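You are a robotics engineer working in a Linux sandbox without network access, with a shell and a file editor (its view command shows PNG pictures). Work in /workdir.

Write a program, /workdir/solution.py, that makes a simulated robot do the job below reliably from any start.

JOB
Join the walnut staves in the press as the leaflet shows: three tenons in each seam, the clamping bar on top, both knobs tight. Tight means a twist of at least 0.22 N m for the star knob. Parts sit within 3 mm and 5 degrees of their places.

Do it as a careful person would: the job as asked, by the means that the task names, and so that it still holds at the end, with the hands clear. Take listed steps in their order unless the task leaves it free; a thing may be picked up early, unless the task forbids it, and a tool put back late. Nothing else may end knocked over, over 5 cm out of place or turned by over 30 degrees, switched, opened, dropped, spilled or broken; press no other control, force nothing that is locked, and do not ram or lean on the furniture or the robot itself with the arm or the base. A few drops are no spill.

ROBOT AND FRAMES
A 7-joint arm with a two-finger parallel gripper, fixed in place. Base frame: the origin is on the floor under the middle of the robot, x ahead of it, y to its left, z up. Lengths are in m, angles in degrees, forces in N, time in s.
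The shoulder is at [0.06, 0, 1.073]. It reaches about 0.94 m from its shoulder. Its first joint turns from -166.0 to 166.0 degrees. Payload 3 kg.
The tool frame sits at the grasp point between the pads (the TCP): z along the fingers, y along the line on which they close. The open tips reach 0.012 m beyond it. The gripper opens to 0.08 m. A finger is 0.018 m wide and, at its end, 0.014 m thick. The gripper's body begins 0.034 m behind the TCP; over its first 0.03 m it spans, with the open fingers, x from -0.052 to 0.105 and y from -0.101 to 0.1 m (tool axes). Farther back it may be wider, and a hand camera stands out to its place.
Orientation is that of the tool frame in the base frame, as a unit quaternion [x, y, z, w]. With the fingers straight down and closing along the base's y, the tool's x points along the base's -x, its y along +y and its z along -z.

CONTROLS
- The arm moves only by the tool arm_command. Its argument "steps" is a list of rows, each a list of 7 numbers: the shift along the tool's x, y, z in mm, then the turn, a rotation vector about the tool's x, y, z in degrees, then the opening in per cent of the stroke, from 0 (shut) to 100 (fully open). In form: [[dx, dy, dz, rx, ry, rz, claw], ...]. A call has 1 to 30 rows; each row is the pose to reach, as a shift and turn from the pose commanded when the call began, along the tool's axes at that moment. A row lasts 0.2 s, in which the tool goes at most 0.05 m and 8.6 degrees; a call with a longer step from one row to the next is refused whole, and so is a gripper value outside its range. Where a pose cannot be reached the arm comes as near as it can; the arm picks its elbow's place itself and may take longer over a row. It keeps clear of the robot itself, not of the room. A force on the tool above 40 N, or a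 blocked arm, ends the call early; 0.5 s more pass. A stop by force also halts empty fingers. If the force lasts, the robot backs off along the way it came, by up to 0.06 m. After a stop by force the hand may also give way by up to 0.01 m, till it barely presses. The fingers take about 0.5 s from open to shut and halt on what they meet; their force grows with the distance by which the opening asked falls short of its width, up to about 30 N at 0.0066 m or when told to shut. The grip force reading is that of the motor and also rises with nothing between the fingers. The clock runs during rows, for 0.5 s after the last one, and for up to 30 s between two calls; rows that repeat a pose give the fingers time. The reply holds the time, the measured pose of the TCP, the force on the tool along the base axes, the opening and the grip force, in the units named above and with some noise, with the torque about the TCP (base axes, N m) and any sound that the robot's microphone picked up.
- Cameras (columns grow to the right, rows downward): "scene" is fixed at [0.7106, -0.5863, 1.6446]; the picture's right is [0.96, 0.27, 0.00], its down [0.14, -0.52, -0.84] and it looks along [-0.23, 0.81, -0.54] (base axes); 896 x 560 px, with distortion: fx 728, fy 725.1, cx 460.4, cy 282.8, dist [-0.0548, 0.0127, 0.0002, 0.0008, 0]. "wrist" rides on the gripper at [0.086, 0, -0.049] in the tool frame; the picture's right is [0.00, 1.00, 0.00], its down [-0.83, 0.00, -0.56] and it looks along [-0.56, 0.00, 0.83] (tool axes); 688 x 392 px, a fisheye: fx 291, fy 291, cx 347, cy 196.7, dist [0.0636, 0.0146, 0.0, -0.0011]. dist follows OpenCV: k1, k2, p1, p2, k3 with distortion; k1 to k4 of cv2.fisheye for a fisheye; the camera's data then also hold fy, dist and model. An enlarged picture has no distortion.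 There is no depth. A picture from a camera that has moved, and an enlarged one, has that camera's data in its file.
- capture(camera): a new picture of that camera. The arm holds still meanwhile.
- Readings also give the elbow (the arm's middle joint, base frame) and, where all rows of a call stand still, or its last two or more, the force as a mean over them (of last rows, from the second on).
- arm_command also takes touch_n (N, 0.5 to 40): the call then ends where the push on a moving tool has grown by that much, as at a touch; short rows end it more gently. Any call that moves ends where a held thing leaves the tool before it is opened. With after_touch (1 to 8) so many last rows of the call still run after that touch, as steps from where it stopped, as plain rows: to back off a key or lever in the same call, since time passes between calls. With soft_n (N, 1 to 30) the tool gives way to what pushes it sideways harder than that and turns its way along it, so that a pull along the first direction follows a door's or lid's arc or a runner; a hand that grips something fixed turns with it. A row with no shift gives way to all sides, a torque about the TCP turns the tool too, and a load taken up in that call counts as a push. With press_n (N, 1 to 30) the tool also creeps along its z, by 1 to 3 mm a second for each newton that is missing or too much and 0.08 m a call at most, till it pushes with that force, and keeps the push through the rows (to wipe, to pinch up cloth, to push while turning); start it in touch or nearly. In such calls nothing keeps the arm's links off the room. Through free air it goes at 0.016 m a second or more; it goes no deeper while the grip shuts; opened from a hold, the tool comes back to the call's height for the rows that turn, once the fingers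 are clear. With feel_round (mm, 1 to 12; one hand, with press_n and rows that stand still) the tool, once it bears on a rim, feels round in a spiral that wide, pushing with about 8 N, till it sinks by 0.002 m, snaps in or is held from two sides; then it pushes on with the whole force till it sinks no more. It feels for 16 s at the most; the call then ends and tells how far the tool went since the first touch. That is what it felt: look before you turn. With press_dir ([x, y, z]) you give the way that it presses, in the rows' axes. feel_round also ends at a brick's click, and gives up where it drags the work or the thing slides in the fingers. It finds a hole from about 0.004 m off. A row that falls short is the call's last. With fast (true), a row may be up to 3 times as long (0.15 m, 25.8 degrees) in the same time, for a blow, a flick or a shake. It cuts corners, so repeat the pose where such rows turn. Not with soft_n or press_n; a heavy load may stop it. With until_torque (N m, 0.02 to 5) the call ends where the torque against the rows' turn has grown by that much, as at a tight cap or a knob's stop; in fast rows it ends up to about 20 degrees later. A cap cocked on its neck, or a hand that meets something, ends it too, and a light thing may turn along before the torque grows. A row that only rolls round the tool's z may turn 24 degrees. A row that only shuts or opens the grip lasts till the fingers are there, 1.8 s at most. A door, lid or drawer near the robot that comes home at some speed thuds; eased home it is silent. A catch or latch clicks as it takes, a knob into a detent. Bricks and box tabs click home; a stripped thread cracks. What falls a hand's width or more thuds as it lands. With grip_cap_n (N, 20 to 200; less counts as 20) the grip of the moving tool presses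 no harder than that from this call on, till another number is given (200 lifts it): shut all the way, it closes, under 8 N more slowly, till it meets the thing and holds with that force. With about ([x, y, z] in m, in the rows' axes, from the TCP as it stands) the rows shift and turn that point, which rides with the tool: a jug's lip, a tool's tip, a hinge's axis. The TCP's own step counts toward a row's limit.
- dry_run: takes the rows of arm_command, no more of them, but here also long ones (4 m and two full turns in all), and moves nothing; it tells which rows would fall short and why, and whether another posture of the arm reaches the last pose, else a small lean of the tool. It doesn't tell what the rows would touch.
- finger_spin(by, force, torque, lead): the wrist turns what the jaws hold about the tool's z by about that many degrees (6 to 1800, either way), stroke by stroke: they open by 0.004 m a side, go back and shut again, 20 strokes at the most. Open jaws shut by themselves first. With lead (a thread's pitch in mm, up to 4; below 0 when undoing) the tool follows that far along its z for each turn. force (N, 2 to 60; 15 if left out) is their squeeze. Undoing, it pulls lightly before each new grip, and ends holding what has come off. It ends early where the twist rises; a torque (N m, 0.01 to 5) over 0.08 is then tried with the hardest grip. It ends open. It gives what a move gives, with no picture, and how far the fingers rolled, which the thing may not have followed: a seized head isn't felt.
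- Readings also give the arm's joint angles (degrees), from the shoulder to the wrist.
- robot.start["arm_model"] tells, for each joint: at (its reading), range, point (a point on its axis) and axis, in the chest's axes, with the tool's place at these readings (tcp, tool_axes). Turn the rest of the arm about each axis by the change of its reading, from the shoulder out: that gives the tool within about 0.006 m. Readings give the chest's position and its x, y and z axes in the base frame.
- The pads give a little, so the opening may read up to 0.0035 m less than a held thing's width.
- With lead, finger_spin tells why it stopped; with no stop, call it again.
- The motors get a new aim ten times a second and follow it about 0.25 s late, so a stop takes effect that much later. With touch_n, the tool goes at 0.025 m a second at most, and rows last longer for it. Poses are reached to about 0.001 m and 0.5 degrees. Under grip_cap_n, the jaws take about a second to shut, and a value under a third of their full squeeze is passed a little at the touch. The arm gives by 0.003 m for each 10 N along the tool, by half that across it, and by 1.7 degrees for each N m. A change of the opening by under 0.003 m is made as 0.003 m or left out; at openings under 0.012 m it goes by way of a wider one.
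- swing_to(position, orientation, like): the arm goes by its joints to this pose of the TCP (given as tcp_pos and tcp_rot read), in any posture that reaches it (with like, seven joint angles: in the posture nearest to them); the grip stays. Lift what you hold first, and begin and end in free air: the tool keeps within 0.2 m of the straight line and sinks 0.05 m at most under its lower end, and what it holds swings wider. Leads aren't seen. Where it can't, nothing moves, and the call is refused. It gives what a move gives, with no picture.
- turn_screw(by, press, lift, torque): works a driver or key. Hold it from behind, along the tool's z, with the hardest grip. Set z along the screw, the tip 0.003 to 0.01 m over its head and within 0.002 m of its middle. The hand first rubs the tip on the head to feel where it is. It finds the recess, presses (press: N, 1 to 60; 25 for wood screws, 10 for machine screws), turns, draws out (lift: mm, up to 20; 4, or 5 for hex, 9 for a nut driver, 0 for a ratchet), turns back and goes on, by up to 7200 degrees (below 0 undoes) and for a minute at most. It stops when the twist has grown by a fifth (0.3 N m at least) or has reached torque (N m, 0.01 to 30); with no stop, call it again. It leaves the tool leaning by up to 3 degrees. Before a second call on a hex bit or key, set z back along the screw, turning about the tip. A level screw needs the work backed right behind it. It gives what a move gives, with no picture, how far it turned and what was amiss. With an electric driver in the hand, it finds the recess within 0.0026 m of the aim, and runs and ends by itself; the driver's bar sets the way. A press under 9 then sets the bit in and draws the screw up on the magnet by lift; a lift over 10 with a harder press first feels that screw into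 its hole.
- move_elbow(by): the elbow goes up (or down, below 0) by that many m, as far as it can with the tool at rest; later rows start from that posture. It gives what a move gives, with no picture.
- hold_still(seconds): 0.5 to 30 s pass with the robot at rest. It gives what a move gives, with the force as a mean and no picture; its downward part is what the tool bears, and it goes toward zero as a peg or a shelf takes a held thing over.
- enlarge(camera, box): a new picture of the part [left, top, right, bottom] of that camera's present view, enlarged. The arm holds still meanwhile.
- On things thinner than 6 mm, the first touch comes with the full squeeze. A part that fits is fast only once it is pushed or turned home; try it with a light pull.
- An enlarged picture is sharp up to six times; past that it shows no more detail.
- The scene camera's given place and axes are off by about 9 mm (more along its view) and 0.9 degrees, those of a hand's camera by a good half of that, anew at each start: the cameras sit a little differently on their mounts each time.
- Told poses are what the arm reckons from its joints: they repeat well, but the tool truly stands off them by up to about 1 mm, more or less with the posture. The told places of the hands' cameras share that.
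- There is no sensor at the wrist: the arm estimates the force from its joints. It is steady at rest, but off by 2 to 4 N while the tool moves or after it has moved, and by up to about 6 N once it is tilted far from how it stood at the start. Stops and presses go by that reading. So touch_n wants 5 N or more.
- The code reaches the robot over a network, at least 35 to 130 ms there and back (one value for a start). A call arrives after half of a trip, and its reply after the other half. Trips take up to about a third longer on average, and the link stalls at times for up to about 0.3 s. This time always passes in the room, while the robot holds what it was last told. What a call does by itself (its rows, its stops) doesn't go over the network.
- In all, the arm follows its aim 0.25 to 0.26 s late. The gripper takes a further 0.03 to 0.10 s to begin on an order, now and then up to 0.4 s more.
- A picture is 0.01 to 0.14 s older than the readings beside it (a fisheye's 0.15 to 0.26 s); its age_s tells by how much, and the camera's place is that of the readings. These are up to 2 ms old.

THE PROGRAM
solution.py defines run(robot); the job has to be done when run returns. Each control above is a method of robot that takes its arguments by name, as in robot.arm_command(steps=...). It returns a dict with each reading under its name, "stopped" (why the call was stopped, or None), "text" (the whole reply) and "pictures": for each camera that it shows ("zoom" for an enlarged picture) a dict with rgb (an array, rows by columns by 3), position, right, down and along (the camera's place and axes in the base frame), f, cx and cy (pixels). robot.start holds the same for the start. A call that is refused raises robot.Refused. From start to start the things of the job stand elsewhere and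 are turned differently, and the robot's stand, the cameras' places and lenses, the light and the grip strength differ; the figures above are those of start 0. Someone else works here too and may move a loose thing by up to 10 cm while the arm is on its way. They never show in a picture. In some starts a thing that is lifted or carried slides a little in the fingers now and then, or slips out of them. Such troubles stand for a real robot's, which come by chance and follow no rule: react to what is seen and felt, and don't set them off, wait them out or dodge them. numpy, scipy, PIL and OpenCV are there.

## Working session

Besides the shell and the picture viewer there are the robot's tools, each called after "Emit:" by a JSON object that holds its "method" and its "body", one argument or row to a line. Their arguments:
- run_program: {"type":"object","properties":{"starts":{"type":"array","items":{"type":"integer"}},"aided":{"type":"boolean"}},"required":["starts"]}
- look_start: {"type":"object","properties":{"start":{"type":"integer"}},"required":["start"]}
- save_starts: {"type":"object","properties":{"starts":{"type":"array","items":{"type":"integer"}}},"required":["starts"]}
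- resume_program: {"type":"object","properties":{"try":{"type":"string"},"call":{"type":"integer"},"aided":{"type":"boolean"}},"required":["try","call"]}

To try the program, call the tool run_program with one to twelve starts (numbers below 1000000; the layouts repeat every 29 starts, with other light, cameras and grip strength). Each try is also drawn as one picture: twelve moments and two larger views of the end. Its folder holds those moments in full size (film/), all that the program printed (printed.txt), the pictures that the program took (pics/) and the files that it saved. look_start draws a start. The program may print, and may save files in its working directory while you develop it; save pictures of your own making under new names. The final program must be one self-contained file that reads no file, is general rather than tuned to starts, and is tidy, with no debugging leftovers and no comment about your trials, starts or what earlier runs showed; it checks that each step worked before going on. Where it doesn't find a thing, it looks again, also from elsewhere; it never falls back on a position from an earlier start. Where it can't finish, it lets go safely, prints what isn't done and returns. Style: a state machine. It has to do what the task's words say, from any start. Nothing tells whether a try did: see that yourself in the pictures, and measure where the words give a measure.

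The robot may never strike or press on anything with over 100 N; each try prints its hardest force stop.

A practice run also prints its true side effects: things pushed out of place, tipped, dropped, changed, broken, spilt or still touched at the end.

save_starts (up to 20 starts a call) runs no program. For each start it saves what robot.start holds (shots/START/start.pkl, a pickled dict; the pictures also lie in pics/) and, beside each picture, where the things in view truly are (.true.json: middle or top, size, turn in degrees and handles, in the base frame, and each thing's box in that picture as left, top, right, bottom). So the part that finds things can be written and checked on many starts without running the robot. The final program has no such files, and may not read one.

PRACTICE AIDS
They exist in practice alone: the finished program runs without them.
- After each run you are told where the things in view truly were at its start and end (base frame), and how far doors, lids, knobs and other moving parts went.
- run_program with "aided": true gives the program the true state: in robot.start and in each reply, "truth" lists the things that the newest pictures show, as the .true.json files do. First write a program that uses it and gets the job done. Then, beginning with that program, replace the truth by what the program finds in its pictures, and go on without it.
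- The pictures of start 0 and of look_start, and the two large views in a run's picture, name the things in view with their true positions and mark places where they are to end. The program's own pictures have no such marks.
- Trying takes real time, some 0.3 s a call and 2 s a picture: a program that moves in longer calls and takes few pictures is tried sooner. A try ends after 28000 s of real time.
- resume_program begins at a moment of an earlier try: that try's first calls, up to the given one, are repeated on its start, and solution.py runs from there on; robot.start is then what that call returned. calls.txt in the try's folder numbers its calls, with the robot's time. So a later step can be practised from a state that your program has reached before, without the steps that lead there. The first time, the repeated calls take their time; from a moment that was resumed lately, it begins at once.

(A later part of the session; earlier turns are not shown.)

```bash
cd /workdir; cat src/00_head.py src/10_geometry.py src/20_shapes.py src/25_parts.py
```

```text
"""Joins four walnut staves in the press, with three tenons in each seam, the bar and two knobs.

Every part is found by fitting its edges to enlarged pictures of the wrist camera, whose mount is
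calibrated on the press. A state machine fetches, carries, seats and checks one part after the other.
Lengths are in metres and angles in degrees; a pose is a 4 x 4 matrix.
"""
import collections
import functools
import itertools
import math

import cv2
import numpy as np
from scipy.optimize import least_squares
from scipy.spatial.transform import Rotation

MM = 0.001


# ---------------------------------------------------------------- poses

UP = np.array([0.0, 0.0, 1.0])


def unit(v):
    v = np.asarray(v, float)
    return v / np.maximum(np.linalg.norm(v, axis=-1, keepdims=True), 1e-12)


def wrap(degrees, period=360.0):
    return (degrees + period / 2) % period - period / 2


def shift(x=0.0, y=0.0, z=0.0):
    pose = np.eye(4)
    pose[:3, 3] = x, y, z
    return pose


def turn(x=0.0, y=0.0, z=0.0):
    """The pose turned by a rotation vector in degrees."""
    pose = np.eye(4)
    pose[:3, :3] = Rotation.from_rotvec([x, y, z], degrees=True).as_matrix()
    return pose


def inverse(pose):
    back = np.eye(4)
    back[:3, :3] = pose[:3, :3].T
    back[:3, 3] = -pose[:3, :3].T @ pose[:3, 3]
    return back


def apply(pose, points):
    return np.asarray(points, float) @ pose[:3, :3].T + pose[:3, 3]


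def twist_of(pose):
    """Shift (m) and rotation vector (degrees) of a pose, as six numbers."""
    return np.r_[pose[:3, 3], Rotation.from_matrix(pose[:3, :3]).as_rotvec(degrees=True)]


def from_twist(twist):
    return shift(*twist[:3]) @ turn(*twist[3:])


def in_own_axes(spread, pose):
    """The spread of a twist, given along some axes, along those of a pose in their frame."""
    return np.sqrt(np.reshape(spread, (2, 3)) ** 2 @ pose[:3, :3] ** 2).ravel()


def yaw_of(pose):
    return math.degrees(math.atan2(pose[1, 0], pose[0, 0]))


def lean_of(pose):
    """The angle between a pose's z axis and straight up."""
    return math.degrees(math.acos(np.clip(pose[2, 2], -1, 1)))


def upright(x, y, z, yaw):
    return shift(x, y, z) @ turn(z=yaw)


def raised(pose, height):
    return shift(z=height) @ pose


def at_height(pose, z):
    return raised(pose, z - pose[2, 3])


FINGERS_DOWN = turn(x=180)
# ---------------------------------------------------------------- the parts' shapes


class Shape:
    """Edge samples of a part, in its own frame, and boxes that stand for its bulk."""

    def __init__(self):
        self.point, self.tangent, self.face_a, self.face_b = (np.zeros((0, 3)) for _ in range(4))
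        self.round, self.weight, self.tag = np.zeros(0), np.zeros(0), np.zeros(0, "U12")
        self.solids = np.zeros((0, 2, 3))

    @property
    def radius(self):
        return float(np.linalg.norm(self.point, axis=1).max())

    def bulk(self):
        """Boxes that enclose the part."""
        return np.array([[self.point.min(axis=0), self.point.max(axis=0)]])

    def add(self, point, tangent, face_a, face_b, weight=1.0, tag="", round_by=0.0):
        fields = dict(point=point, tangent=tangent, face_a=face_a, face_b=face_b, weight=weight, tag=tag, round=round_by)
        for name, value in fields.items():
            old = getattr(self, name)
            setattr(self, name, np.concatenate([old, np.broadcast_to(value, (len(point), *old.shape[1:]))]))

    def line(self, start, end, face_a, face_b, spacing, **how):
        """An edge between two faces, given by their normals."""
        start, end = np.array(start, float), np.array(end, float)
        count = max(2, int(np.linalg.norm(end - start) / spacing + 0.37))
        share = (np.arange(count) + 1.0) / (count + 1)
        self.add(start + share[:, None] * (end - start), unit(end - start), face_a, face_b, **how)

    def loop(self, outline, z, face, wall=None, **how):
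        """A closed curve of (x, y) points at a height, between a face (None: an upright one) and a chamfer.

        wall is 1 for a chamfer that faces up, -1 for one that faces down, and None at a hole's rim.
        """
        points = np.column_stack([outline, np.full(len(outline), z)])
        tangent = unit(np.roll(points, -1, axis=0) - np.roll(points, 1, axis=0))
        outward = np.cross(tangent, UP)
        self.add(points, tangent, outward if face is None else face, face if wall is None else unit(outward + wall * UP), **how)

    def column(self, x, y, low, high, radius, spacing, outward=(0, 0, 0), **how):
        """The two outlines of an upright cylinder, or of the half of it that faces outward."""
        for side in (1, -1):
            self.line((x, y, low), (x, y, high), outward, outward, spacing, round_by=side * radius, **how)

    def solid(self, low, high, inset=0.3 * MM):
        box = np.array([np.minimum(low, high) + inset, np.maximum(low, high) - inset])
        self.solids = np.concatenate([self.solids, box[None]])

    def box(self, low, high, spacing, foot=1.0, bevel=0.0, **how):
        """A box's twelve edges; foot weighs the four lowest ones."""
        corners, axes = np.array([low, high], float), np.eye(3)
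        weight = how.pop("weight", 1.0)
        for a, b, c in ((0, 1, 2), (1, 2, 0), (2, 0, 1)):
            for i, j in itertools.product((0, 1), repeat=2):
                ends = corners.copy()
                ends[:, b], ends[:, c] = corners[i, b], corners[j, c]
                face_a, face_b = axes[b] * (2 * i - 1), axes[c] * (2 * j - 1)
                lowest = face_a[2] + face_b[2] < 0
                if foot or not lowest:
                    self.line(*(ends - bevel * (face_a + face_b)), face_a, face_b, spacing,
                              weight=weight * (foot if lowest else 1), **how)
        self.solid(low, high, 0.3 * MM + bevel)

    def beam(self, length, width, height, **how):
        """A long box below the origin. Only its ends tell where it lies along its length, so they count for more."""
        self.box((-length / 2, -width / 2, -height), (length / 2, width / 2, 0), 4 * MM, foot=0.5, **how)
        ends = np.abs(self.tangent[:, 0]) < 0.5
        self.tag[ends] = "end"
        self.weight[ends] *= 3

    def facing(self, eye):
        """The samples that face an eye, and where they are."""
        sight = unit(eye - self.point)
        sideways = unit(np.cross(self.tangent, sight)) * np.sign(self.round)[:, None]
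        sharp = np.maximum(np.sum(self.face_a * sight, axis=1), np.sum(self.face_b * sight, axis=1)) > 0.08
        index = np.flatnonzero(np.where(self.round == 0, sharp, np.sum(sideways * self.face_a, axis=1) >= 0))
        return index, (self.point + sideways * np.abs(self.round)[:, None])[index]


def circle(radius, count, x=0.0, y=0.0):
    angle = np.arange(count) * 2 * np.pi / count
    return np.column_stack([x + radius * np.cos(angle), y + radius * np.sin(angle)])


def stadium(length, width, count, x=0.0, y=0.0):
    """An oblong with round ends, along x; count points to each end and side."""
    half, radius = (length - width) / 2, width / 2
    angle = (np.arange(count) + 0.5) * np.pi / count - np.pi / 2
    end = np.column_stack([half + radius * np.cos(angle), radius * np.sin(angle)])
    side = np.column_stack([half - 2 * half * (np.arange(count) + 0.5) / count, np.full(count, radius)])
    return np.vstack([end, side, -end, -side]) + [x, y]


# ---------------------------------------------------------------- the kit's measures

TABLE = 0.740
STAVE_LENGTH, STAVE_THICKNESS, STAVE_HEIGHT = 300 * MM, 24 * MM, 56 * MM
MORTISE_PITCH, MORTISE_LENGTH, MORTISE_WIDTH = 100 * MM, 23.2 * MM, 8.2 * MM
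TENON_WIDTH, TENON_THICKNESS, TENON_LENGTH, TENON_CHAMFER = 21.8 * MM, 8 * MM, 40 * MM, 1.3 * MM
TENON_OUT = 19.2 * MM
RACK_LENGTH, RACK_WIDTH, RACK_HEIGHT = 127.6 * MM, 139.6 * MM, 24 * MM
RACK_PITCH_X, RACK_PITCH_Y, RACK_TENON_TOP = 41.75 * MM, 47.7 * MM, 28 * MM
BAR_LENGTH, BAR_WIDTH, BAR_HEIGHT, BAR_HOLE = 390 * MM, 32.1 * MM, 22 * MM, 5 * MM
PRESS_LENGTH, PRESS_WIDTH, PRESS_HEIGHT = 409.4 * MM, 100 * MM, 18 * MM
CHEEK_FROM, CHEEK_TO, CHEEK_INNER, CHEEK_OUTER, CHEEK_HEIGHT = 70 * MM, 120 * MM, 12.3 * MM, 34.35 * MM, 20.2 * MM
STOP_INNER, STOP_OUTER, STOP_SIDE, STOP_HEIGHT = 150.6 * MM, 163.6 * MM, 20 * MM, 12.1 * MM
SCREW_X, SCREW_Y, SCREW_HEAD = 187.9 * MM, 34.9 * MM, 4.05 * MM
ROD_PLACE, ROD_RADIUS, ROD_HEIGHT, ROD_TIP = 174 * MM, 3.95 * MM, 260.5 * MM, 2.95 * MM
KNOB_MEAN, KNOB_LOBE, KNOB_CHAMFER = 18.4 * MM, 2.33 * MM, 1.3 * MM
KNOB_HEIGHT, KNOB_STAR, KNOB_HOLE = 23 * MM, 13.1 * MM, 4.25 * MM
LEAFLET_WIDTH, LEAFLET_HEIGHT, LEAFLET_GRID, LEAFLET_RISE = 420 * MM, 299 * MM, 271 * MM, 60.0


def stave_shape(mortised=True):
    """The frame of every part lies in the middle of its top face, with x along it."""
    shape = Shape()
    shape.beam(STAVE_LENGTH, STAVE_THICKNESS, STAVE_HEIGHT)
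    for place in (-MORTISE_PITCH, 0, MORTISE_PITCH) if mortised else ():
        shape.loop(stadium(MORTISE_LENGTH, MORTISE_WIDTH, 7, place), 0, UP, tag="mortise")
    return shape


def bar_shape():
    shape = Shape()
    shape.beam(BAR_LENGTH, BAR_WIDTH, BAR_HEIGHT, bevel=0.2 * MM)
    for place in (-ROD_PLACE, ROD_PLACE):
        shape.loop(circle(BAR_HOLE, 20, place), 0, UP, tag="end")
    return shape


def tenon_shape():
    shape = Shape()
    radius, half, cut = TENON_THICKNESS / 2, (TENON_WIDTH - TENON_THICKNESS) / 2, TENON_CHAMFER
    for z, way in ((0, 1), (-TENON_LENGTH, -1)):
        shape.loop(stadium(TENON_WIDTH - 2 * cut, TENON_THICKNESS - 2 * cut, 9), z, way * UP, wall=way, tag="end")
        shape.loop(stadium(TENON_WIDTH, TENON_THICKNESS, 9), z - way * cut, None, wall=way, tag="end")
    for side in (1, -1):
        shape.column(side * half, 0, -TENON_LENGTH + cut, -cut, radius, 1.5 * MM, outward=(side, 0, 0))
    shape.solid((-half - 0.7 * radius, -0.7 * radius, -TENON_LENGTH), (half + 0.7 * radius, 0.7 * radius, 0), cut / 2)
    shape.solid((-half, -radius, cut - TENON_LENGTH), (half, radius, -cut))
    return shape


def rack_shape():
    shape = Shape()
    x, y = RACK_LENGTH / 2, RACK_WIDTH / 2
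    shape.box((-x, -y, -RACK_HEIGHT), (x, y, 0), 3 * MM, foot=0.5, bevel=0.2 * MM)
    return shape


RACK_SLOTS = [shift(i * RACK_PITCH_X, j * RACK_PITCH_Y, RACK_TENON_TOP) for i in (-1, 0, 1) for j in (-1, 0, 1)]


def press_shape():
    """The press's frame lies in the middle of its bed, where the first stave stands."""
    shape = Shape()
    x, y = PRESS_LENGTH / 2, PRESS_WIDTH / 2
    shape.box((-x, -y, 0.8 * MM - PRESS_HEIGHT), (x, y, 0), 4 * MM, foot=0.5, bevel=0.2 * MM)
    for end in (1, -1):
        blocks = [((STOP_INNER, -STOP_SIDE, 0), (STOP_OUTER, STOP_SIDE, STOP_HEIGHT))]
        for side in (1, -1):
            blocks.append(((CHEEK_FROM, side * CHEEK_INNER, 0), (CHEEK_TO, side * CHEEK_OUTER, CHEEK_HEIGHT)))
            shape.loop(circle(SCREW_HEAD, 12, end * SCREW_X, side * SCREW_Y), 0.3 * MM, UP)
        for block in np.array(blocks) * [end, 1, 1]:
            shape.box(block.min(axis=0), block.max(axis=0), 4 * MM, weight=0.5, tag="block")
        rod, top = end * ROD_PLACE, ROD_HEIGHT - ROD_RADIUS + ROD_TIP
        shape.column(rod, 0, 15 * MM, top - 40 * MM, ROD_RADIUS, 8 * MM, weight=0.5, tag="rod")
        shape.column(rod, 0, top - 40 * MM, top, ROD_RADIUS, 2 * MM, tag="rod")
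        shape.loop(circle(ROD_TIP, 20, rod), ROD_HEIGHT, UP, tag="tip")
        shape.solid((rod - 2.8 * MM, -2.8 * MM, 0), (rod + 2.8 * MM, 2.8 * MM, top))
    is_rod = shape.solids[:, 1, 2] > ROD_HEIGHT / 2
    shape.bulk = shape.solids + np.where(is_rod, 1.5 * MM, 0.3 * MM)[:, None, None] * [[-1], [1]]
    return shape


def leaflet_shape():
    """The leaning board with its printed grid. Its frame lies in the middle of its foot, with y up the page."""
    shape = Shape()
    x, y, rim = LEAFLET_WIDTH / 2, LEAFLET_HEIGHT, 7 * MM
    for across in (-x, x):
        shape.line((across, 0, 0), (across, y, 0), UP, UP, 5 * MM)
    for up in (0, y):
        shape.line((-x, up, 0), (x, up, 0), UP, UP, 5 * MM)
    for across in np.linspace(rim - x, x - rim, 5)[1:-1]:
        shape.line((across, rim, 0), (across, LEAFLET_GRID, 0), UP, UP, 8 * MM, weight=0.6)
    for up in np.linspace(rim, LEAFLET_GRID, 4)[1:]:
        shape.line((rim - x, up, 0), (x - rim, up, 0), UP, UP, 8 * MM, weight=0.6)
    shape.solid((-x, 0, -4 * MM), (x, y, -1 * MM))
    shape.bulk = np.array([[(-x - 3 * MM, 0, -0.12), (x + 3 * MM, y, 3 * MM)]])
    return shape


def knob_shape():
    """A lobe points along x."""
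    shape = Shape()
    angle = (np.arange(72) + 0.5) * 2 * np.pi / 72
    radius = KNOB_MEAN + KNOB_LOBE * np.cos(6 * angle)
    ray = np.column_stack([np.cos(angle), np.sin(angle)])
    for z, way in ((0, 1), (-KNOB_STAR, -1)):
        shape.loop(ray * (radius - KNOB_CHAMFER)[:, None], z, way * UP, wall=way, weight=0.6)
        shape.loop(ray * radius[:, None], z - way * KNOB_CHAMFER, None, wall=way, weight=0.6)
    shape.loop(circle(KNOB_HOLE, 24), 0, UP, weight=2.0, tag="hole")
    for x, y in ((14 * MM, 6 * MM), (11 * MM, 14 * MM)):
        shape.solid((-x, -y, -KNOB_STAR), (x, y, 0))
    shape.solid((-7 * MM, -7 * MM, -KNOB_HEIGHT), (7 * MM, 7 * MM, -KNOB_STAR))
    shape.bulk = np.array([[(*shape.point.min(axis=0)[:2], -KNOB_HEIGHT), shape.point.max(axis=0)]])
    return shape


def hand_blocks(opening):
    """Boxes in the tool frame around the hand's body and its fingers."""
    gap = opening / 2
    boxes = [((-0.022, -0.103, -0.105), (0.022, 0.103, -0.034))]
    for side in (1, -1):
        for inner, outer, front, back in ((-0.0006, 0.015, 0.012, -0.011), (0.005, 0.023, -0.009, -0.022),
                                          (0.012, 0.029, -0.020, -0.034)):
            y = sorted([side * (gap + inner), side * (gap + outer)])
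            boxes.append(((-0.010, y[0], back), (0.010, y[1], front)))
    return np.array(boxes)


HAND_EXTRAS = np.array([((0.066, -0.018, -0.080), (0.112, 0.018, -0.034)),      # the camera
                        ((0.020, -0.010, -0.110), (0.080, 0.010, -0.060)),      # its stalk
                        ((-0.052, -0.018, -0.100), (-0.020, 0.018, -0.045)),    # the box opposite
                        ((-0.030, -0.116, -0.150), (0.030, 0.116, -0.065))])    # cable and buttons
```

```bash
cd /workdir; cat src/30_vision.py src/50_eyes.py src/55_find.py
```

```text
# ---------------------------------------------------------------- pictures and edge fitting

PIXEL_MIDDLE = 0.5
CONTRAST_AXES = np.array([[0.33, 0.34, 0.33], [2.0, -2.0, 0.0], [0.6, 0.6, -1.2]], np.float32)
EDGE_CONTRAST = 0.035
SAMPLE_SHARE = 0.2


class Lens:
    """A camera's projection, as told in a picture's data."""

    def __init__(self, picture):
        self.focal = np.array([picture["f"], picture.get("fy", picture["f"])], float)
        self.centre = np.array([picture["cx"], picture["cy"]], float)
        self.fisheye = picture["dist"] if picture.get("model") == "fisheye" else None
        self.size = np.array(picture["rgb"].shape[1::-1], float)

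    def project(self, points):
        """Pixels of points in the camera's frame; what is behind the camera lands far outside."""
        depth = points[..., 2:]
        flat = points[..., :2] / np.maximum(depth, 1e-4)
        if self.fisheye is not None:
            radius = np.maximum(np.linalg.norm(flat, axis=-1, keepdims=True), 1e-9)
            angle = np.arctan(radius)
            flat = flat / radius * angle * np.polyval([*self.fisheye[3::-1], 1], angle ** 2)
        return np.where(depth > 0.005, flat * self.focal + self.centre - PIXEL_MIDDLE, -1e4)

    def inside(self, pixels, margin=0.0):
        return np.all((pixels >= margin) & (pixels <= self.size - 1 - margin), axis=-1)


class Mount:
    """The wrist camera's told place in the tool frame, and how it truly sits relative to that."""

    SPREAD = (5 * MM,) * 3 + (0.6,) * 3

    def __init__(self, in_tool):
        self.in_tool, self.error = in_tool, np.eye(4)

    @property
    def pose(self):
        return self.in_tool @ self.error


def told_pose(picture):
    pose = shift(*picture["position"])
    pose[:3, :3] = Rotation.from_matrix(np.column_stack([picture[k] for k in ("right", "down", "along")])).as_matrix()
    return pose


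class View:
    """A picture of the wrist camera, with the camera's pose and the opening of the fingers that hide part of it."""

    def __init__(self, picture, mount, tool, opening):
        self.rgb, self.lens = picture["rgb"], Lens(picture)
        self.mount, self.opening = mount, opening
        tool = tool.copy()
        tool[:3, :3] = told_pose(picture)[:3, :3] @ mount.in_tool[:3, :3].T
        self.told, self.slack = tool @ mount.in_tool, np.eye(4)
        self.images = {}

    @property
    def pose(self):
        return self.told @ self.slack @ self.mount.error

    def pixels(self, points):
        return self.lens.project(apply(inverse(self.pose), points))

    def scale(self, point):
        """Pixels to the metre at a point."""
        return self.lens.focal[0] / apply(inverse(self.pose), point)[2]

    def surface_at(self, pixel, bodies):
        """Where a pixel's line of sight meets one of the bodies or the bench."""
        ray = self.pose[:3, :3] @ np.r_[(pixel + PIXEL_MIDDLE - self.lens.centre) / self.lens.focal, 1]
        points = self.pose[:3, 3] + np.arange(0.1, 1.2, 0.003)[:, None] * ray
        blocks = [(body.pose, body.shape.solids) for body in bodies]
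        return points[np.argmax(behind_blocks(self.pose[:3, 3], points, blocks) | (points[:, 2] < TABLE))]

    def in_camera(self, body):
        """The body's pose in the camera's frame."""
        return inverse(self.mount.pose if body.held else self.pose) @ body.pose

    def sees(self, points, bodies=()):
        """Which points of the base frame are in the picture and not hidden."""
        points = apply(inverse(self.pose), points)
        seen = self.lens.inside(self.lens.project(points), 2)
        seen[seen] = ~self.hidden(points[seen], bodies)
        return seen

    def contrast_image(self, blur):
        """Brightness and two colour differences, all as logarithms, so that light and cast matter little."""
        if blur not in self.images:
            smooth = cv2.GaussianBlur(self.rgb.astype(np.float32), (0, 0), blur)
            self.images[blur] = cv2.transform(np.log(smooth + 40), CONTRAST_AXES)
        return self.images[blur]

    def hidden(self, points, bodies):
        """Which points, given in the camera's frame, lie behind one of the bodies or the fingers."""
        blocks = [(self.in_camera(body), body.shape.solids) for body in bodies]
        return behind_blocks(np.zeros(3), points, [*blocks, (inverse(self.mount.pose), hand_blocks(self.opening))])


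def behind_blocks(eye, points, blocks):
    """Which points an eye cannot see for the blocks: pairs of a pose and boxes in its frame."""
    hidden = np.zeros(len(points), bool)
    for pose, solids in blocks:
        back = inverse(pose)
        hidden |= segments_hit(apply(back, eye), apply(back, points), solids)
    return hidden


def segments_hit(origin, ends, solids):
    """Which of the lines from the origin to the ends pass through one of the boxes (low, high)."""
    way = ends - origin
    rate = 1 / np.where(np.abs(way) < 1e-9, 1e-9, way).T
    enter, leave = 0.0, 1.0
    for axis in range(3):
        first, second = (np.outer(solids[:, side, axis] - origin[axis], rate[axis]) for side in (0, 1))
        enter, leave = np.maximum(enter, np.minimum(first, second)), np.minimum(leave, np.maximum(first, second))
    return np.any(enter < leave, axis=0)


def sample(image, pixels):
    """Bilinear samples of an image at an array of pixels with two leading axes."""
    return cv2.remap(image, np.clip(pixels, -1e4, 1e4).astype(np.float32), None, cv2.INTER_LINEAR,
                     borderMode=cv2.BORDER_REPLICATE)


class Body:
    """A shape at a pose: in the base frame or, while it is held, in the tool frame."""

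    def __init__(self, shape, pose, held=False):
        self.shape, self.pose, self.held = shape, pose, held


class EdgeScan:
    """The contrast across every visible edge sample of a body in one undistorted view."""

    STEPS = 16

    def __init__(self, view, body, others, reach):
        self.view, self.body = view, body
        pose = view.in_camera(body)
        self.index, local = body.shape.facing(inverse(pose)[:3, 3])
        points = apply(pose, local)
        pixels = view.lens.project(points)
        ahead = view.lens.project(points + 1e-4 * body.shape.tangent[self.index] @ pose[:3, :3].T) - pixels
        scale = view.lens.focal[0] / np.maximum(points[:, 2], 0.005)
        keep = view.lens.inside(pixels, 4) & (np.linalg.norm(ahead, axis=1) > 0.2e-4 * scale)
        keep[keep] = ~view.hidden(points[keep], [body, *others])
        self.index, self.count = self.index[keep], int(keep.sum())
        if not self.count:
            return
        local, points, pixels, along, self.scale = local[keep], points[keep], pixels[keep], unit(ahead[keep]), scale[keep]
        across = along[:, ::-1] * [1, -1]
        self.weight = body.shape.weight[self.index]
        self.step = np.clip(reach * self.scale / self.STEPS, 0.5, 6.0)
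        self.measure(pixels, along, across)
        slope = np.column_stack([across, -np.sum(across * points[:, :2], axis=1) / points[:, 2]]) * self.scale[:, None]
        in_body = slope @ pose[:3, :3]
        self.by_body = np.hstack([in_body, np.radians(np.cross(local, in_body))])
        self.by_camera = -np.hstack([slope, np.radians(np.cross(points, slope))])

    def measure(self, pixels, along, across):
        step = float(np.median(self.step))
        image = self.view.contrast_image(0.7 if step < 1 else 1.2 if step < 2.2 else 2.4)
        offsets = np.arange(-self.STEPS - 2, self.STEPS + 3) * self.step[:, None]
        line = pixels[:, None] + offsets[..., None] * across[:, None]
        stride = max(1.2, step) * along[:, None]
        profile = sum(sample(image, line + k * stride) for k in (-1, 0, 1)) / 3
        change = np.linalg.norm(profile[:, 2:] - profile[:, :-2], axis=2)
        if step < 1:
            change *= (1 / step) ** 0.5
        self.change = change
        middle = change[:, 1:-1]
        self.peak = (middle >= change[:, :-2]) & (middle > change[:, 2:])
        self.strength = middle ** 2 / (middle ** 2 + EDGE_CONTRAST ** 2)

    def response(self, moves):
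        """How well the edges match after each of the given twists of the body."""
        ridge = cv2.GaussianBlur(np.where(self.peak, self.strength, 0).astype(np.float32), (5, 1), 1.0)
        column = np.rint(self.by_body @ moves.T / self.step[:, None]).astype(int) + self.STEPS
        found = np.take_along_axis(ridge, np.clip(column, 0, 2 * self.STEPS), axis=1)
        return self.weight @ np.where((column >= 0) & (column <= 2 * self.STEPS), found, 0)

    def nearest(self, expected, width):
        """The offset (pixels) and strength of the likeliest edge near the expected offsets."""
        offsets = np.arange(-self.STEPS, self.STEPS + 1) * self.step[:, None]
        merit = self.peak * self.strength * np.exp(-0.5 * ((offsets - expected[:, None]) / width[:, None]) ** 2)
        rows, best = np.arange(self.count), np.argmax(merit, axis=1)
        before, here, after = (self.change[rows, best + k] for k in (0, 1, 2))
        fine = np.clip(0.5 * (before - after) / np.minimum(before - 2 * here + after, -1e-9), -0.5, 0.5)
        return offsets[rows, best] + fine * self.step, self.strength[rows, best] * (merit[rows, best] > 1e-6)

    def noise(self):
        return np.hypot(np.maximum(0.6, 0.5 * self.step), 0.08 * MM * self.scale)

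    def matched(self, tolerance):
        """Which samples have a clear edge within the tolerance (or a pixel)."""
        width = np.maximum(1.0, tolerance * self.scale)
        offset, strength = self.nearest(np.zeros(self.count), width)
        return (np.abs(offset) < width) & (strength > 0.3)


def scan_all(bodies, views, others, reach):
    scans = [EdgeScan(view, body, [b for b in (*bodies, *others) if b is not body], reach)
             for view in views for body in bodies]
    return [scan for scan in scans if scan.count]


def search(body, views, spread, others=()):
    """Moves the body to where its edges match best within about twice the spread (a twist)."""
    spread = np.array(spread, float)
    reach = 2.2 * (spread[:3].max() + math.radians(spread[3:].max()) * body.shape.radius)
    scans = scan_all([body], views, others, reach)
    if not scans:
        return
    dice = np.random.default_rng(0)
    seeds = np.zeros((1, 6))
    for size, count in ((1.0, 2400), (0.3, 900), (0.1, 600), (0.04, 300)):
        moves = np.vstack([seeds, seeds[dice.integers(len(seeds), size=count)] + dice.normal(size=(count, 6)) * spread * size])
        merit = sum(scan.response(moves) for scan in scans)
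        merit = merit * (1 - 0.01 * np.sum((moves / np.maximum(spread, 1e-9)) ** 2, axis=1))
        seeds = moves[np.argsort(-merit)[:max(1, int(30 * size))]]
    body.pose = body.pose @ from_twist(seeds[0])


def refine(priors, views, others=(), reaches=(2 * MM, 1 * MM, 0.6 * MM), mount=None, slack=None):
    """Least-squares fit of bodies to the edges in the views.

    priors maps each body to (expected pose, spread). With a mount, that is fitted too; with a slack
    (a spread), so is each view's own error.
    """
    bodies = list(priors)
    unknowns = [(body, "pose", *priors[body]) for body in bodies]
    if mount:
        unknowns.append((mount, "error", np.eye(4), Mount.SPREAD))
    if slack is not None:
        unknowns += [(view, "slack", np.eye(4), slack) for view in views]
    place = {id(owner): slice(6 * k, 6 * k + 6) for k, (owner, *_) in enumerate(unknowns)}
    stiffness = np.concatenate([np.array(spread, float) for *_, spread in unknowns]) ** -2.0
    for reach in reaches:
        scans = scan_all(bodies, views, others, reach)
        slopes = []
        for scan in scans:
            slope = np.zeros((scan.count, len(stiffness)))
            slope[:, place[id(scan.body)]] = scan.by_body
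            for owner in (scan.view.mount, None if scan.body.held else scan.view):
                if id(owner) in place:
                    slope[:, place[id(owner)]] = scan.by_camera
            slopes.append(slope)
        off = np.concatenate([twist_of(inverse(expected) @ getattr(owner, name)) for owner, name, expected, _ in unknowns])
        move = np.zeros(len(stiffness))
        for share in (0.5, 0.35, 0.25, 0.15, 0.1):
            normal, pull = np.diag(stiffness), -stiffness * off
            for scan, slope in zip(scans, slopes):
                noise = scan.noise()
                width = np.maximum(share * reach * scan.scale, 1.5 * noise)
                offset, strength = scan.nearest(slope @ move, width)
                weight = SAMPLE_SHARE * scan.weight * strength / noise ** 2 / (1 + ((offset - slope @ move) / width) ** 2) ** 2
                normal = normal + slope.T @ (weight[:, None] * slope)
                pull = pull + slope.T @ (weight * offset)
            move = np.linalg.solve(normal, pull)
        for owner, name, *_ in unknowns:
            setattr(owner, name, getattr(owner, name) @ from_twist(move[place[id(owner)]]))


def agreement(body, views, others=(), tags=None, tolerance=0.35 * MM):
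    """The share of the body's visible edge samples (of some tags, if given) that the views confirm, and their number."""
    good = total = count = 0
    for scan in scan_all([body], views, others, 1.5 * MM):
        weight = scan.weight * (True if tags is None else np.isin(body.shape.tag[scan.index], tags))
        good, total, count = good + weight @ scan.matched(tolerance), total + weight.sum(), count + np.count_nonzero(weight)
    return good / max(total, 1e-9), count


def lock_on(view, body, spread):
    """Gives the view the slack with which the body appears where the picture shows it."""
    seen = Body(body.shape, body.pose.copy())
    search(seen, [view], spread)
    refine({seen: (seen.pose.copy(), [10 * MM] * 3 + [0.7, 0.7, 2.0])}, [view], reaches=(3 * MM, 1.5 * MM))
    view.slack = inverse(view.told) @ body.pose @ inverse(seen.pose) @ view.pose @ inverse(view.mount.error)
# ---------------------------------------------------------------- the wrist camera

WRIST_CAMERA_AT = (0.086, 0.0, -0.049)
WRIST_CAMERA_SLANT = 34.2
SHARPEST_ZOOM = 6.0


class Eyes:
    """Takes enlarged pictures of given places, with the arm at rest."""

    def __init__(self, robot, arm):
        self.robot, self.arm = robot, arm
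        picture = robot.start["pictures"]["wrist"]
        in_tool = inverse(arm.pose) @ told_pose(picture)
        in_tool[:3, 3] = WRIST_CAMERA_AT
        self.lens, self.mount = Lens(picture), Mount(in_tool)

    def shoot(self, points, margin=3.0):
        """An enlarged picture that holds those of the points that the camera has in view."""
        lens = self.lens
        pixels = lens.project(apply(inverse(self.arm.pose @ self.mount.pose), points))
        pixels = pixels[lens.inside(pixels, -20)]
        if not len(pixels):
            raise Trouble("the place is outside the camera's view")
        low, high = np.maximum(pixels.min(axis=0) - margin, 0), np.minimum(pixels.max(axis=0) + margin, lens.size)
        half = np.maximum((high - low) / 2, lens.size / SHARPEST_ZOOM / 2)
        middle = np.clip((low + high) / 2, half, lens.size - half)
        box = [int(round(value)) for value in (*(middle - half), *(middle + half))]
        picture = self.robot.enlarge(camera="wrist", box=box)["pictures"]["zoom"]
        return View(picture, self.mount, self.arm.pose, self.arm.width)

    def facing(self, target, distance, yaw, slant=WRIST_CAMERA_SLANT):
        """The tool pose from which the camera looks at a target, slanted from straight down."""
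        tool = turn(z=yaw) @ FINGERS_DOWN @ turn(y=WRIST_CAMERA_SLANT - slant)
        camera = tool @ self.mount.pose
        tool[:3, 3] = target - distance * camera[:3, 2] - camera[:3, 3]
        return tool


def box_points(pose, half):
    """The corners, edge middles and face middles of a box about a pose."""
    return apply(pose, np.array(list(itertools.product((-1, 0, 1), repeat=3))) * half)
# ---------------------------------------------------------------- finding things on the bench


def ramp(value, zero, one):
    return np.clip((value - zero) / (one - zero), 0, 1)


def tint_image(view):
    """Red against green and green against blue, relative to the grey that prevails in a view, and the brightness."""
    smooth = cv2.GaussianBlur(view.rgb, (0, 0), 0.8)
    light = np.log(smooth.astype(np.float32) + 4)
    tint = light[..., :2] - light[..., 1:]
    plain = (smooth.min(axis=2) > 30) & (smooth.max(axis=2) < 245)
    grey = np.array([0.02, 0.05], np.float32)
    for width in (0.2, 0.1, 0.06):
        near = plain & (np.abs(tint - grey).max(axis=2) < width)
        if near.mean() > 0.03:
            grey = np.median(tint[near], axis=0)
    return *np.moveaxis(tint - grey, 2, 0), light[..., 1] - np.percentile(light[::4, ::4, 1], 65)


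def maple(red, yellow, _):
    return ramp(yellow, 0.06, 0.13) * ramp(red / np.maximum(yellow, 0.01), 0.85, 0.6) * ramp(red, -0.06, -0.02)


def walnut(red, yellow, _):
    return ramp(red, 0.05, 0.11) * ramp(red / np.maximum(yellow, 0.01), 0.55, 0.8) * ramp(red, 0.5, 0.38)


def beech(red, yellow, light):
    return ramp(red, 0.15, 0.2) * ramp(red, 0.38, 0.32) * ramp(yellow - red, 0.04, 0.08) * ramp(light, -0.95, -0.65)


def orange(red, yellow, _):
    return ramp(red, 0.28, 0.42) * ramp(yellow, 0.1, 0.2)


def colour_image(view, material):
    """How much each pixel of a view looks like a material, from 0 to 1."""
    if material not in view.images:
        view.images[material] = material(*tint_image(view)).astype(np.float32)
    return view.images[material]


def patches(view, material, known):
    """The outlines of the patches of a material's colour that none of the known bodies explains, the largest first."""
    mask = np.uint8(colour_image(view, material) > 0.5)
    for body in known:
        for low, high in body.shape.bulk:
            pixels = view.pixels(box_points(body.pose @ shift(*(low + high) / 2), (high - low) / 2 + 2 * MM))
            pixels = pixels[view.lens.inside(pixels, -5000)]
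            if len(pixels):
                cv2.fillConvexPoly(mask, cv2.convexHull(np.int32(pixels)), 0)
    mask = cv2.morphologyEx(mask, cv2.MORPH_OPEN, np.ones((5, 5), np.uint8))
    outlines = cv2.findContours(mask, cv2.RETR_EXTERNAL, cv2.CHAIN_APPROX_NONE)[0]
    return [outline[:, 0] for outline in sorted(outlines, key=cv2.contourArea, reverse=True)]


class Plan:
    """A map, seen from above, of where something of one material may stand between two heights."""

    def __init__(self, views, material, frame, half, heights, cell=2 * MM):
        self.cell, self.frame, self.half = cell, at_height(frame, max(heights)), np.array(half, float)
        x, y = np.meshgrid(*(np.arange(-extent, extent, cell) for extent in half))
        self.points = apply(self.frame, np.stack([x, y, 0 * x], axis=-1))
        total, count = np.zeros(x.shape, np.float32), np.zeros(x.shape, np.float32)
        for view in views:
            seen = view.sees(self.points[::3, ::3].reshape(-1, 3)).reshape(x[::3, ::3].shape)
            seen = cv2.resize(seen.astype(np.float32), x.shape[::-1]) > 0.9
            colour = colour_image(view, material)
            levels = [sample(colour, view.pixels(self.points + (height - max(heights)) * UP)) for height in heights]
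            total += seen * (levels[-1] + 2 * np.min(levels, axis=0)) / 3
            count += seen
        self.share = total / np.maximum(count, 1)

    def blank(self, body):
        """Takes the place of a known body off the map."""
        low, high = body.shape.bulk[0, :, :2]
        local = apply(inverse(body.pose), self.points)[..., :2]
        if lean_of(body.pose) < 10:
            self.share[np.all((local > low) & (local < high), axis=-1)] = 0

    def rectangles(self, length, width, count, period=180.0, least=0.25):
        """The poses at which a rectangle is best filled with the colour and least surrounded by it."""
        reach = int((math.hypot(length, width) / 2 + 0.015) / self.cell)
        x, y = np.meshgrid(*[np.arange(-reach, reach + 1) * self.cell] * 2)
        best, best_yaw = np.full(self.share.shape, -1, np.float32), np.zeros(self.share.shape)
        for yaw in np.arange(0, period, math.degrees(0.018 / length)):
            cos, sin = math.cos(math.radians(yaw)), math.sin(math.radians(yaw))
            beyond_end, beyond_side = np.abs(cos * x + sin * y) - length / 2, np.abs(cos * y - sin * x) - width / 2
            inside = np.maximum(beyond_end, beyond_side) < 0
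            sides = (beyond_end < 0) & (np.abs(beyond_side - 0.007) < 0.004)
            ends = (beyond_side < 0) & (np.abs(beyond_end - 0.008) < 0.005)
            kernel = inside / inside.sum() - 0.45 * sides / sides.sum() - 0.15 * ends / ends.sum()
            merit = cv2.filter2D(self.share, -1, kernel.astype(np.float32), borderType=cv2.BORDER_CONSTANT)
            best, best_yaw = np.maximum(best, merit), np.where(merit > best, yaw, best_yaw)
        peaks = np.argwhere((best >= cv2.dilate(best, np.ones((9, 9), np.uint8))) & (best > least))
        peaks = sorted(peaks, key=lambda peak: -best[tuple(peak)])[:count]
        return [self.frame @ upright(*(peak[::-1] * self.cell - self.half), 0, best_yaw[tuple(peak)]) for peak in peaks]
```

```bash
cd /workdir; cat src/40_arm.py src/45_room.py
```

```text
# ---------------------------------------------------------------- the arm


class Trouble(Exception):
    """A step did not work out; the state machine decides what follows."""


STRIDE, TURN_STRIDE = 0.044, 7.6


def paced(path, stride):
    """Poses along a path (a function of 0 to 1), at most a stride apart, that start and end gently."""
    shares = np.linspace(0, 1, 13)
    marks = [path(share) for share in shares]
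    steps = np.array([twist_of(inverse(a) @ b) for a, b in zip(marks, marks[1:])])
    cost = np.maximum(np.linalg.norm(steps[:, :3], axis=1) / stride, np.linalg.norm(steps[:, 3:], axis=1) / TURN_STRIDE)
    spent = np.r_[0, np.cumsum(cost + 1e-6)]
    for count in itertools.count(1):
        pace = np.minimum(1, (np.minimum(np.arange(count), np.arange(count)[::-1]) + 0.8) / 2.4)
        if pace.sum() >= spent[-1]:
            return [path(share) for share in np.interp(np.cumsum(pace) / pace.sum() * spent[-1], spent, shares)]


def straight(start, goal, stride=STRIDE):
    twist = twist_of(inverse(start) @ goal)
    return paced(lambda share: start @ from_twist(twist * share), stride)


class Chain:
    """The arm's kinematics, for postures with the elbow up. The swivel, the third joint's angle, sets it aside."""

    LIMIT_MARGIN = np.array([5, 5, 5, 0, 5, 5, 4], float)
    ELBOW_RANGE = (46.0, 173.0)
    FREE = [0, 1, 3, 4, 5, 6]

    def __init__(self, start):
        model = start["arm_model"]
        chest = shift(*start["chest position"])
        chest[:3, :3] = np.array(start["chest axes"]).T
        self.at = np.array(model["at"], float)
        self.low, self.high = np.array(model["range"], float).T + [self.LIMIT_MARGIN, -self.LIMIT_MARGIN]
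        self.low[3], self.high[3] = self.ELBOW_RANGE
        self.point = apply(chest, model["point"])
        self.axis = unit(model["axis"]) @ chest[:3, :3].T
        tool = shift(*model["tcp"])
        tool[:3, :3] = Rotation.from_matrix(np.array(model["tool_axes"]).T).as_matrix()
        self.tool = chest @ tool
        self.shoulder = self.point[0]

    def place(self, joints):
        """The tool's pose, and each joint's point and axis."""
        turns = Rotation.from_rotvec(self.axis * (joints - self.at)[:, None], degrees=True).as_matrix()
        pose, points, axes = np.eye(4), np.zeros((7, 3)), np.zeros((7, 3))
        for k in range(7):
            points[k], axes[k] = pose[:3, :3] @ self.point[k] + pose[:3, 3], pose[:3, :3] @ self.axis[k]
            link = np.eye(4)
            link[:3, :3], link[:3, 3] = turns[k], self.point[k] - turns[k] @ self.point[k]
            pose = pose @ link
        return pose @ self.tool, points, axes

    def polar(self, point):
        """A point's bearing from the shoulder, its distance from it on the level, and its height."""
        x, y = point[:2] - self.shoulder[:2]
        return np.array([math.degrees(math.atan2(y, x)), math.hypot(x, y), point[2]])

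    def from_polar(self, bearing, distance, height):
        return np.array([self.shoulder[0] + distance * math.cos(math.radians(bearing)),
                         self.shoulder[1] + distance * math.sin(math.radians(bearing)), height])

    def may_reach(self, pose):
        """A quick test of the wrist's distance from the shoulder."""
        crown = pose[:3, 3] - 0.21 * pose[:3, 2] - self.shoulder
        along = crown @ pose[:3, 2]
        return math.hypot(*crown[:2]) > 0.15 and math.hypot(math.sqrt(crown @ crown - along ** 2) - 0.088, along) < 0.715

    def solve(self, pose, swivel=0.0):
        """The joint angles for a tool pose, or None if it is out of comfortable reach."""
        roll = self.roll(pose)
        if not (self.may_reach(pose) and self.low[6] + 6 < roll < self.high[6] - 6):
            return None
        bearing, distance, _ = self.polar(pose[:3, 3] - 0.21 * pose[:3, 2])
        joints = np.array([bearing - 0.7 * swivel, 150 * (distance - 0.5), swivel, 205 - 165 * distance, 0, 55, roll])
        for _ in range(14):
            tool, points, axes = self.place(joints)
            error = np.r_[pose[:3, 3] - tool[:3, 3], 0.3 * Rotation.from_matrix(pose[:3, :3] @ tool[:3, :3].T).as_rotvec()]
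            if np.linalg.norm(error) < 1 * MM:
                return joints if np.all((joints >= self.low) & (joints <= self.high)) else None
            slope = np.hstack([np.cross(axes, tool[:3, 3] - points), 0.3 * axes])[self.FREE]
            step = np.degrees(np.linalg.solve(slope @ slope.T + 1e-4 * np.eye(6), slope @ error))
            joints[self.FREE] += step * min(1.0, 25 / np.abs(step).max())
        return None

    def roll(self, pose):
        """Roughly the angle of the last joint at a tool pose."""
        return wrap(self.polar(pose[:3, 3] - 0.21 * pose[:3, 2])[0] - yaw_of(pose) + 225) - 45

    def sweep(self, start, goal, round_shoulder=False):
        """A way on which the hand turns in the sense that its last joint allows."""
        first, last = self.polar(start[:3, 3]), self.polar(goal[:3, 3])
        estimate = last[0] - first[0] - (self.roll(goal) - self.roll(start))
        spin = estimate + wrap(yaw_of(goal) - yaw_of(start) - estimate)
        tilt = twist_of(inverse(start) @ turn(z=-spin) @ goal)[3:]

        def path(share):
            pose = turn(z=spin * share) @ start @ turn(*(tilt * share))
            pose[:3, 3] = (self.from_polar(*(first + (last - first) * share)) if round_shoulder
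                           else start[:3, 3] + (goal[:3, 3] - start[:3, 3]) * share)
            return pose

        return paced(path, STRIDE)

    def limbs(self, joints):
        """Balls (x, y, z, radius) that fill the wrist and the forearm."""
        tool, points, axes = self.place(joints)
        elbow, wrist, sideways = points[3], points[5], axes[5]
        flange, crown = apply(tool, [(0, 0, -0.13), (0, 0, -0.25)])
        capsules = [(flange, crown, 0.047), ((flange + 2 * crown) / 3, wrist, 0.052),
                    (wrist, wrist + 0.085 * sideways, 0.055),
                    (wrist + 0.08 * sideways, wrist - 0.22 * axes[4] + 0.03 * sideways, 0.045),
                    (wrist - 0.22 * axes[4], elbow, 0.065)]
        return np.vstack([np.column_stack([np.linspace(start, end, 6), np.full(6, radius)]) for start, end, radius in capsules])


class Arm:
    """Moves the tool to poses of the base frame and keeps the newest readings."""

    FULL_OPENING = 0.08
    ROWS = 30
    SWIVEL_LEAD = 1.05

    def __init__(self, robot):
        self.robot = robot
        self.chain = Chain(robot.start)
        self.note(robot.start)
        self.opening, self.swivel = self.width, 0.0

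    def note(self, reply):
        self.pose = shift(*reply["tcp_pos"])
        self.pose[:3, :3] = Rotation.from_quat(reply["tcp_rot"]).as_matrix()
        self.joints = np.array(reply["joint angles"], float)
        self.width, self.moment = reply["width"], np.array(reply["moment"], float)
        self.stopped = reply["stopped"]

    def command(self, moves, **options):
        """One call, through poses given in the tool's frame as it stands."""
        claw = 100 * min(max(self.opening / self.FULL_OPENING, 0.0), 1.0)
        rows = [[*(twist[:3] / MM), *twist[3:], claw] for twist in map(twist_of, moves)]
        self.note(self.robot.arm_command(steps=np.round(rows, 3).tolist(), **options))

    def follow(self, poses, rest=0, **options):
        """Goes through the poses, one to a row, and rests for some rows. Tells whether it came to the end."""
        poses = [self.pose, *poses, *[poses[-1]] * rest]
        while len(poses) > 1:
            back = inverse(poses[0])
            moves = [back @ pose for pose in poses[1:self.ROWS + 1]]
            moves = list(itertools.takewhile(lambda move: np.trace(move[:3, :3]) > -0.9, moves))
            self.command(moves, **options)
            if self.stopped:
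                return False
            poses = poses[len(moves):]
        return True

    def move(self, *goals, rest=0, stride=STRIDE):
        """Straight moves through free air."""
        legs = zip([self.pose, *goals], goals)
        self.run_freely([pose for start, goal in legs for pose in straight(start, goal, stride)], rest)

    def touch(self, *goals, force=8.0):
        """Slow straight moves that end at a touch. Tells how far from the last goal the tool has stayed."""
        legs = zip([self.pose, *goals], goals)
        self.follow([pose for start, goal in legs for pose in straight(start, goal, 0.005)], rest=2, touch_n=force)
        return np.linalg.norm(self.pose[:3, 3] - goals[-1][:3, 3])

    def own(self, way):
        """A direction of the base frame along the tool's axes."""
        return (way @ self.pose[:3, :3]).tolist()

    def press(self, force, way, rows=5, **options):
        """Pushes with a force along a direction of the base frame."""
        self.command([np.eye(4)] * rows, press_n=force, press_dir=self.own(way), **options)

    def roll(self, angle, **options):
        """Turns the hand about its own axis. Tells whether it came to the end."""
        angles = np.linspace(0, angle, 1 + math.ceil(abs(angle) / 23))[1:]
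        return self.follow([self.pose @ turn(z=part) for part in angles], **options)

    def twist_after(self, angle):
        """Rolls the hand by a small angle; gives the torque that then stands against a forward roll."""
        self.command([turn(z=angle)] * 3)
        return -self.moment @ self.pose[:3, 2]

    def travel(self, route):
        """Takes a planned route, with the elbow up on its middle leg."""
        hub, across, goal, swivel = route
        if self.swivel:
            self.climb(hub, self.swivel)
            self.set_elbow(0.0)
        self.run_freely([*straight(self.pose, hub), *across])
        self.climb(goal, swivel, rest=3)

    def climb(self, goal, swivel, rest=0):
        """Goes straight to a goal. An elbow that is set aside drifts back meanwhile, so it is set anew on the way."""
        start = self.pose
        way = twist_of(inverse(start) @ goal)
        pieces = 1 + int(np.linalg.norm(way[:3]) / 0.07) * bool(swivel)
        self.set_elbow(swivel)
        for piece in range(1, pieces + 1):
            self.move(start @ from_twist(way * piece / pieces), rest=rest * (piece == pieces))
            if swivel:
                self.set_elbow(swivel)

    def set_elbow(self, swivel):
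        """Brings the elbow to where the planner reckons with it, in steps so small that the tool stays."""
        self.swivel, chain, pose = swivel, self.chain, self.pose
        swivel *= self.SWIVEL_LEAD
        joints = chain.solve(pose, swivel)
        if joints is None or np.linalg.norm(chain.place(joints)[1][3] - chain.place(self.joints)[1][3]) < 0.025:
            return
        stray = np.linalg.norm(chain.place((joints + self.joints) / 2)[0][:3, 3] - pose[:3, 3])
        for step in np.linspace(self.joints[2], swivel, 1 + math.ceil(math.sqrt(stray / 0.005)))[1:]:
            like = chain.solve(pose, step)
            if like is not None:
                self.note(self.robot.swing_to(position=pose[:3, 3].tolist(), like=like.tolist(),
                                              orientation=Rotation.from_matrix(pose[:3, :3]).as_quat().tolist()))

    def run_freely(self, poses, rest=0):
        if not self.follow(poses, rest):
            raise Trouble(f"the arm was stopped: {self.stopped}")

    def rest(self, rows=2):
        if rows:
            self.command([np.eye(4)] * rows)

    def set_opening(self, opening, rows=2):
        self.opening = opening
        self.rest(rows)
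# ---------------------------------------------------------------- keeping clear

HAND_MARGIN, LIMB_MARGIN = 3 * MM, 8 * MM
SWIVELS = (0.0, 25.0, -25.0, 50.0, -50.0, 70.0, -70.0)


class Blocks:
    """Boxes at any angle, made from pairs of a pose and boxes (low, high) in its frame."""

    def __init__(self, placed):
        self.centre = np.vstack([apply(pose, boxes.mean(axis=1)) for pose, boxes in placed])
        self.half = np.vstack([(boxes[:, 1] - boxes[:, 0]) / 2 for _, boxes in placed])
        self.axes = np.vstack([np.tile(pose[:3, :3], (len(boxes), 1, 1)) for pose, boxes in placed])

    def gaps_to_points(self, points):
        """For each point, the distance to the nearest box."""
        local = np.einsum("mki,nmk->nmi", self.axes, points[:, None] - self.centre)
        return np.linalg.norm(np.maximum(np.abs(local) - self.half, 0), axis=2).min(axis=1)

    def gaps_to_boxes(self, pose, boxes):
        """For each box in the pose's frame, the gap to the nearest box along the best separating axis."""
        mine, theirs = (boxes[:, 1] - boxes[:, 0])[:, None] / 2, self.half
        turned = pose[:3, :3].T @ self.axes
        size = np.abs(turned)
        apart = apply(inverse(pose), self.centre) - boxes.mean(axis=1)[:, None]
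        my_faces = np.abs(apart) - mine - np.einsum("mij,mj->mi", size, theirs)
        their_faces = np.abs(np.einsum("nmi,mij->nmj", apart, turned)) - theirs - np.einsum("ni,mij->nmj", mine[:, 0], size)
        one, two = [1, 2, 0], [2, 0, 1]
        edges = (np.abs(apart[..., two, None] * turned[:, one] - apart[..., one, None] * turned[:, two])
                 - mine[..., one, None] * size[:, two] - mine[..., two, None] * size[:, one]
                 - theirs[:, None, one] * size[..., two] - theirs[:, None, two] * size[..., one])
        length = np.sqrt(np.maximum(1 - turned ** 2, 0))
        edges = np.where(length > 0.05, edges / np.maximum(length, 0.05), -1.0)
        return np.maximum(np.maximum(my_faces, their_faces).max(axis=2), edges.max(axis=(2, 3))).min(axis=1)


class Room:
    """Tells whether the arm, with what it holds, keeps clear of some bodies, by a share of the usual margins."""

    def __init__(self, chain, bodies, margins=1.0):
        self.chain, self.hand_margin, self.limb_margin = chain, margins * HAND_MARGIN, margins * LIMB_MARGIN
        self.blocks = Blocks([(body.pose, body.shape.bulk) for body in bodies])

    def hand_gap(self, tool, opening):
        """The room that is left round the hand; the fingers need less of it than its body."""
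        gaps = self.blocks.gaps_to_boxes(tool, np.vstack([hand_blocks(opening), HAND_EXTRAS]))
        return min(gaps[1:-len(HAND_EXTRAS)].min(), min(gaps[0], *gaps[-len(HAND_EXTRAS):]) - self.hand_margin)

    def body_gap(self, pose, shape):
        return self.blocks.gaps_to_boxes(pose, shape.bulk).min()

    def limb_gap(self, tool, swivel):
        """The room that is left round the wrist and the forearm; negative for a pose out of reach."""
        joints = self.chain.solve(tool, swivel)
        if joints is None:
            return -1.0
        balls = self.chain.limbs(joints)
        return (self.blocks.gaps_to_points(balls[:, :3]) - balls[:, 3]).min() - self.limb_margin

    def swivel_for(self, tools, opening, load=None, gap=0.5 * MM, swivels=SWIVELS):
        """A swivel with which all the tool poses are in reach and leave the gap (one, or one for each); else None."""
        tests = list(zip(tools, np.broadcast_to(gap, len(tools))))
        if (all(self.hand_gap(tool, opening) >= gap for tool, gap in tests)
                and (load is None or all(self.body_gap(tool @ load.pose, load.shape) >= gap for tool, gap in tests))):
            for swivel in swivels:
                if all(self.limb_gap(tool, swivel) >= min(gap, 5 * MM) for tool, gap in tests):
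                    return swivel
        return None

    def admits(self, tools, opening, load=None, gap=0.5 * MM, swivel=0.0):
        return self.swivel_for(tools, opening, load, gap, (swivel,)) is not None
```

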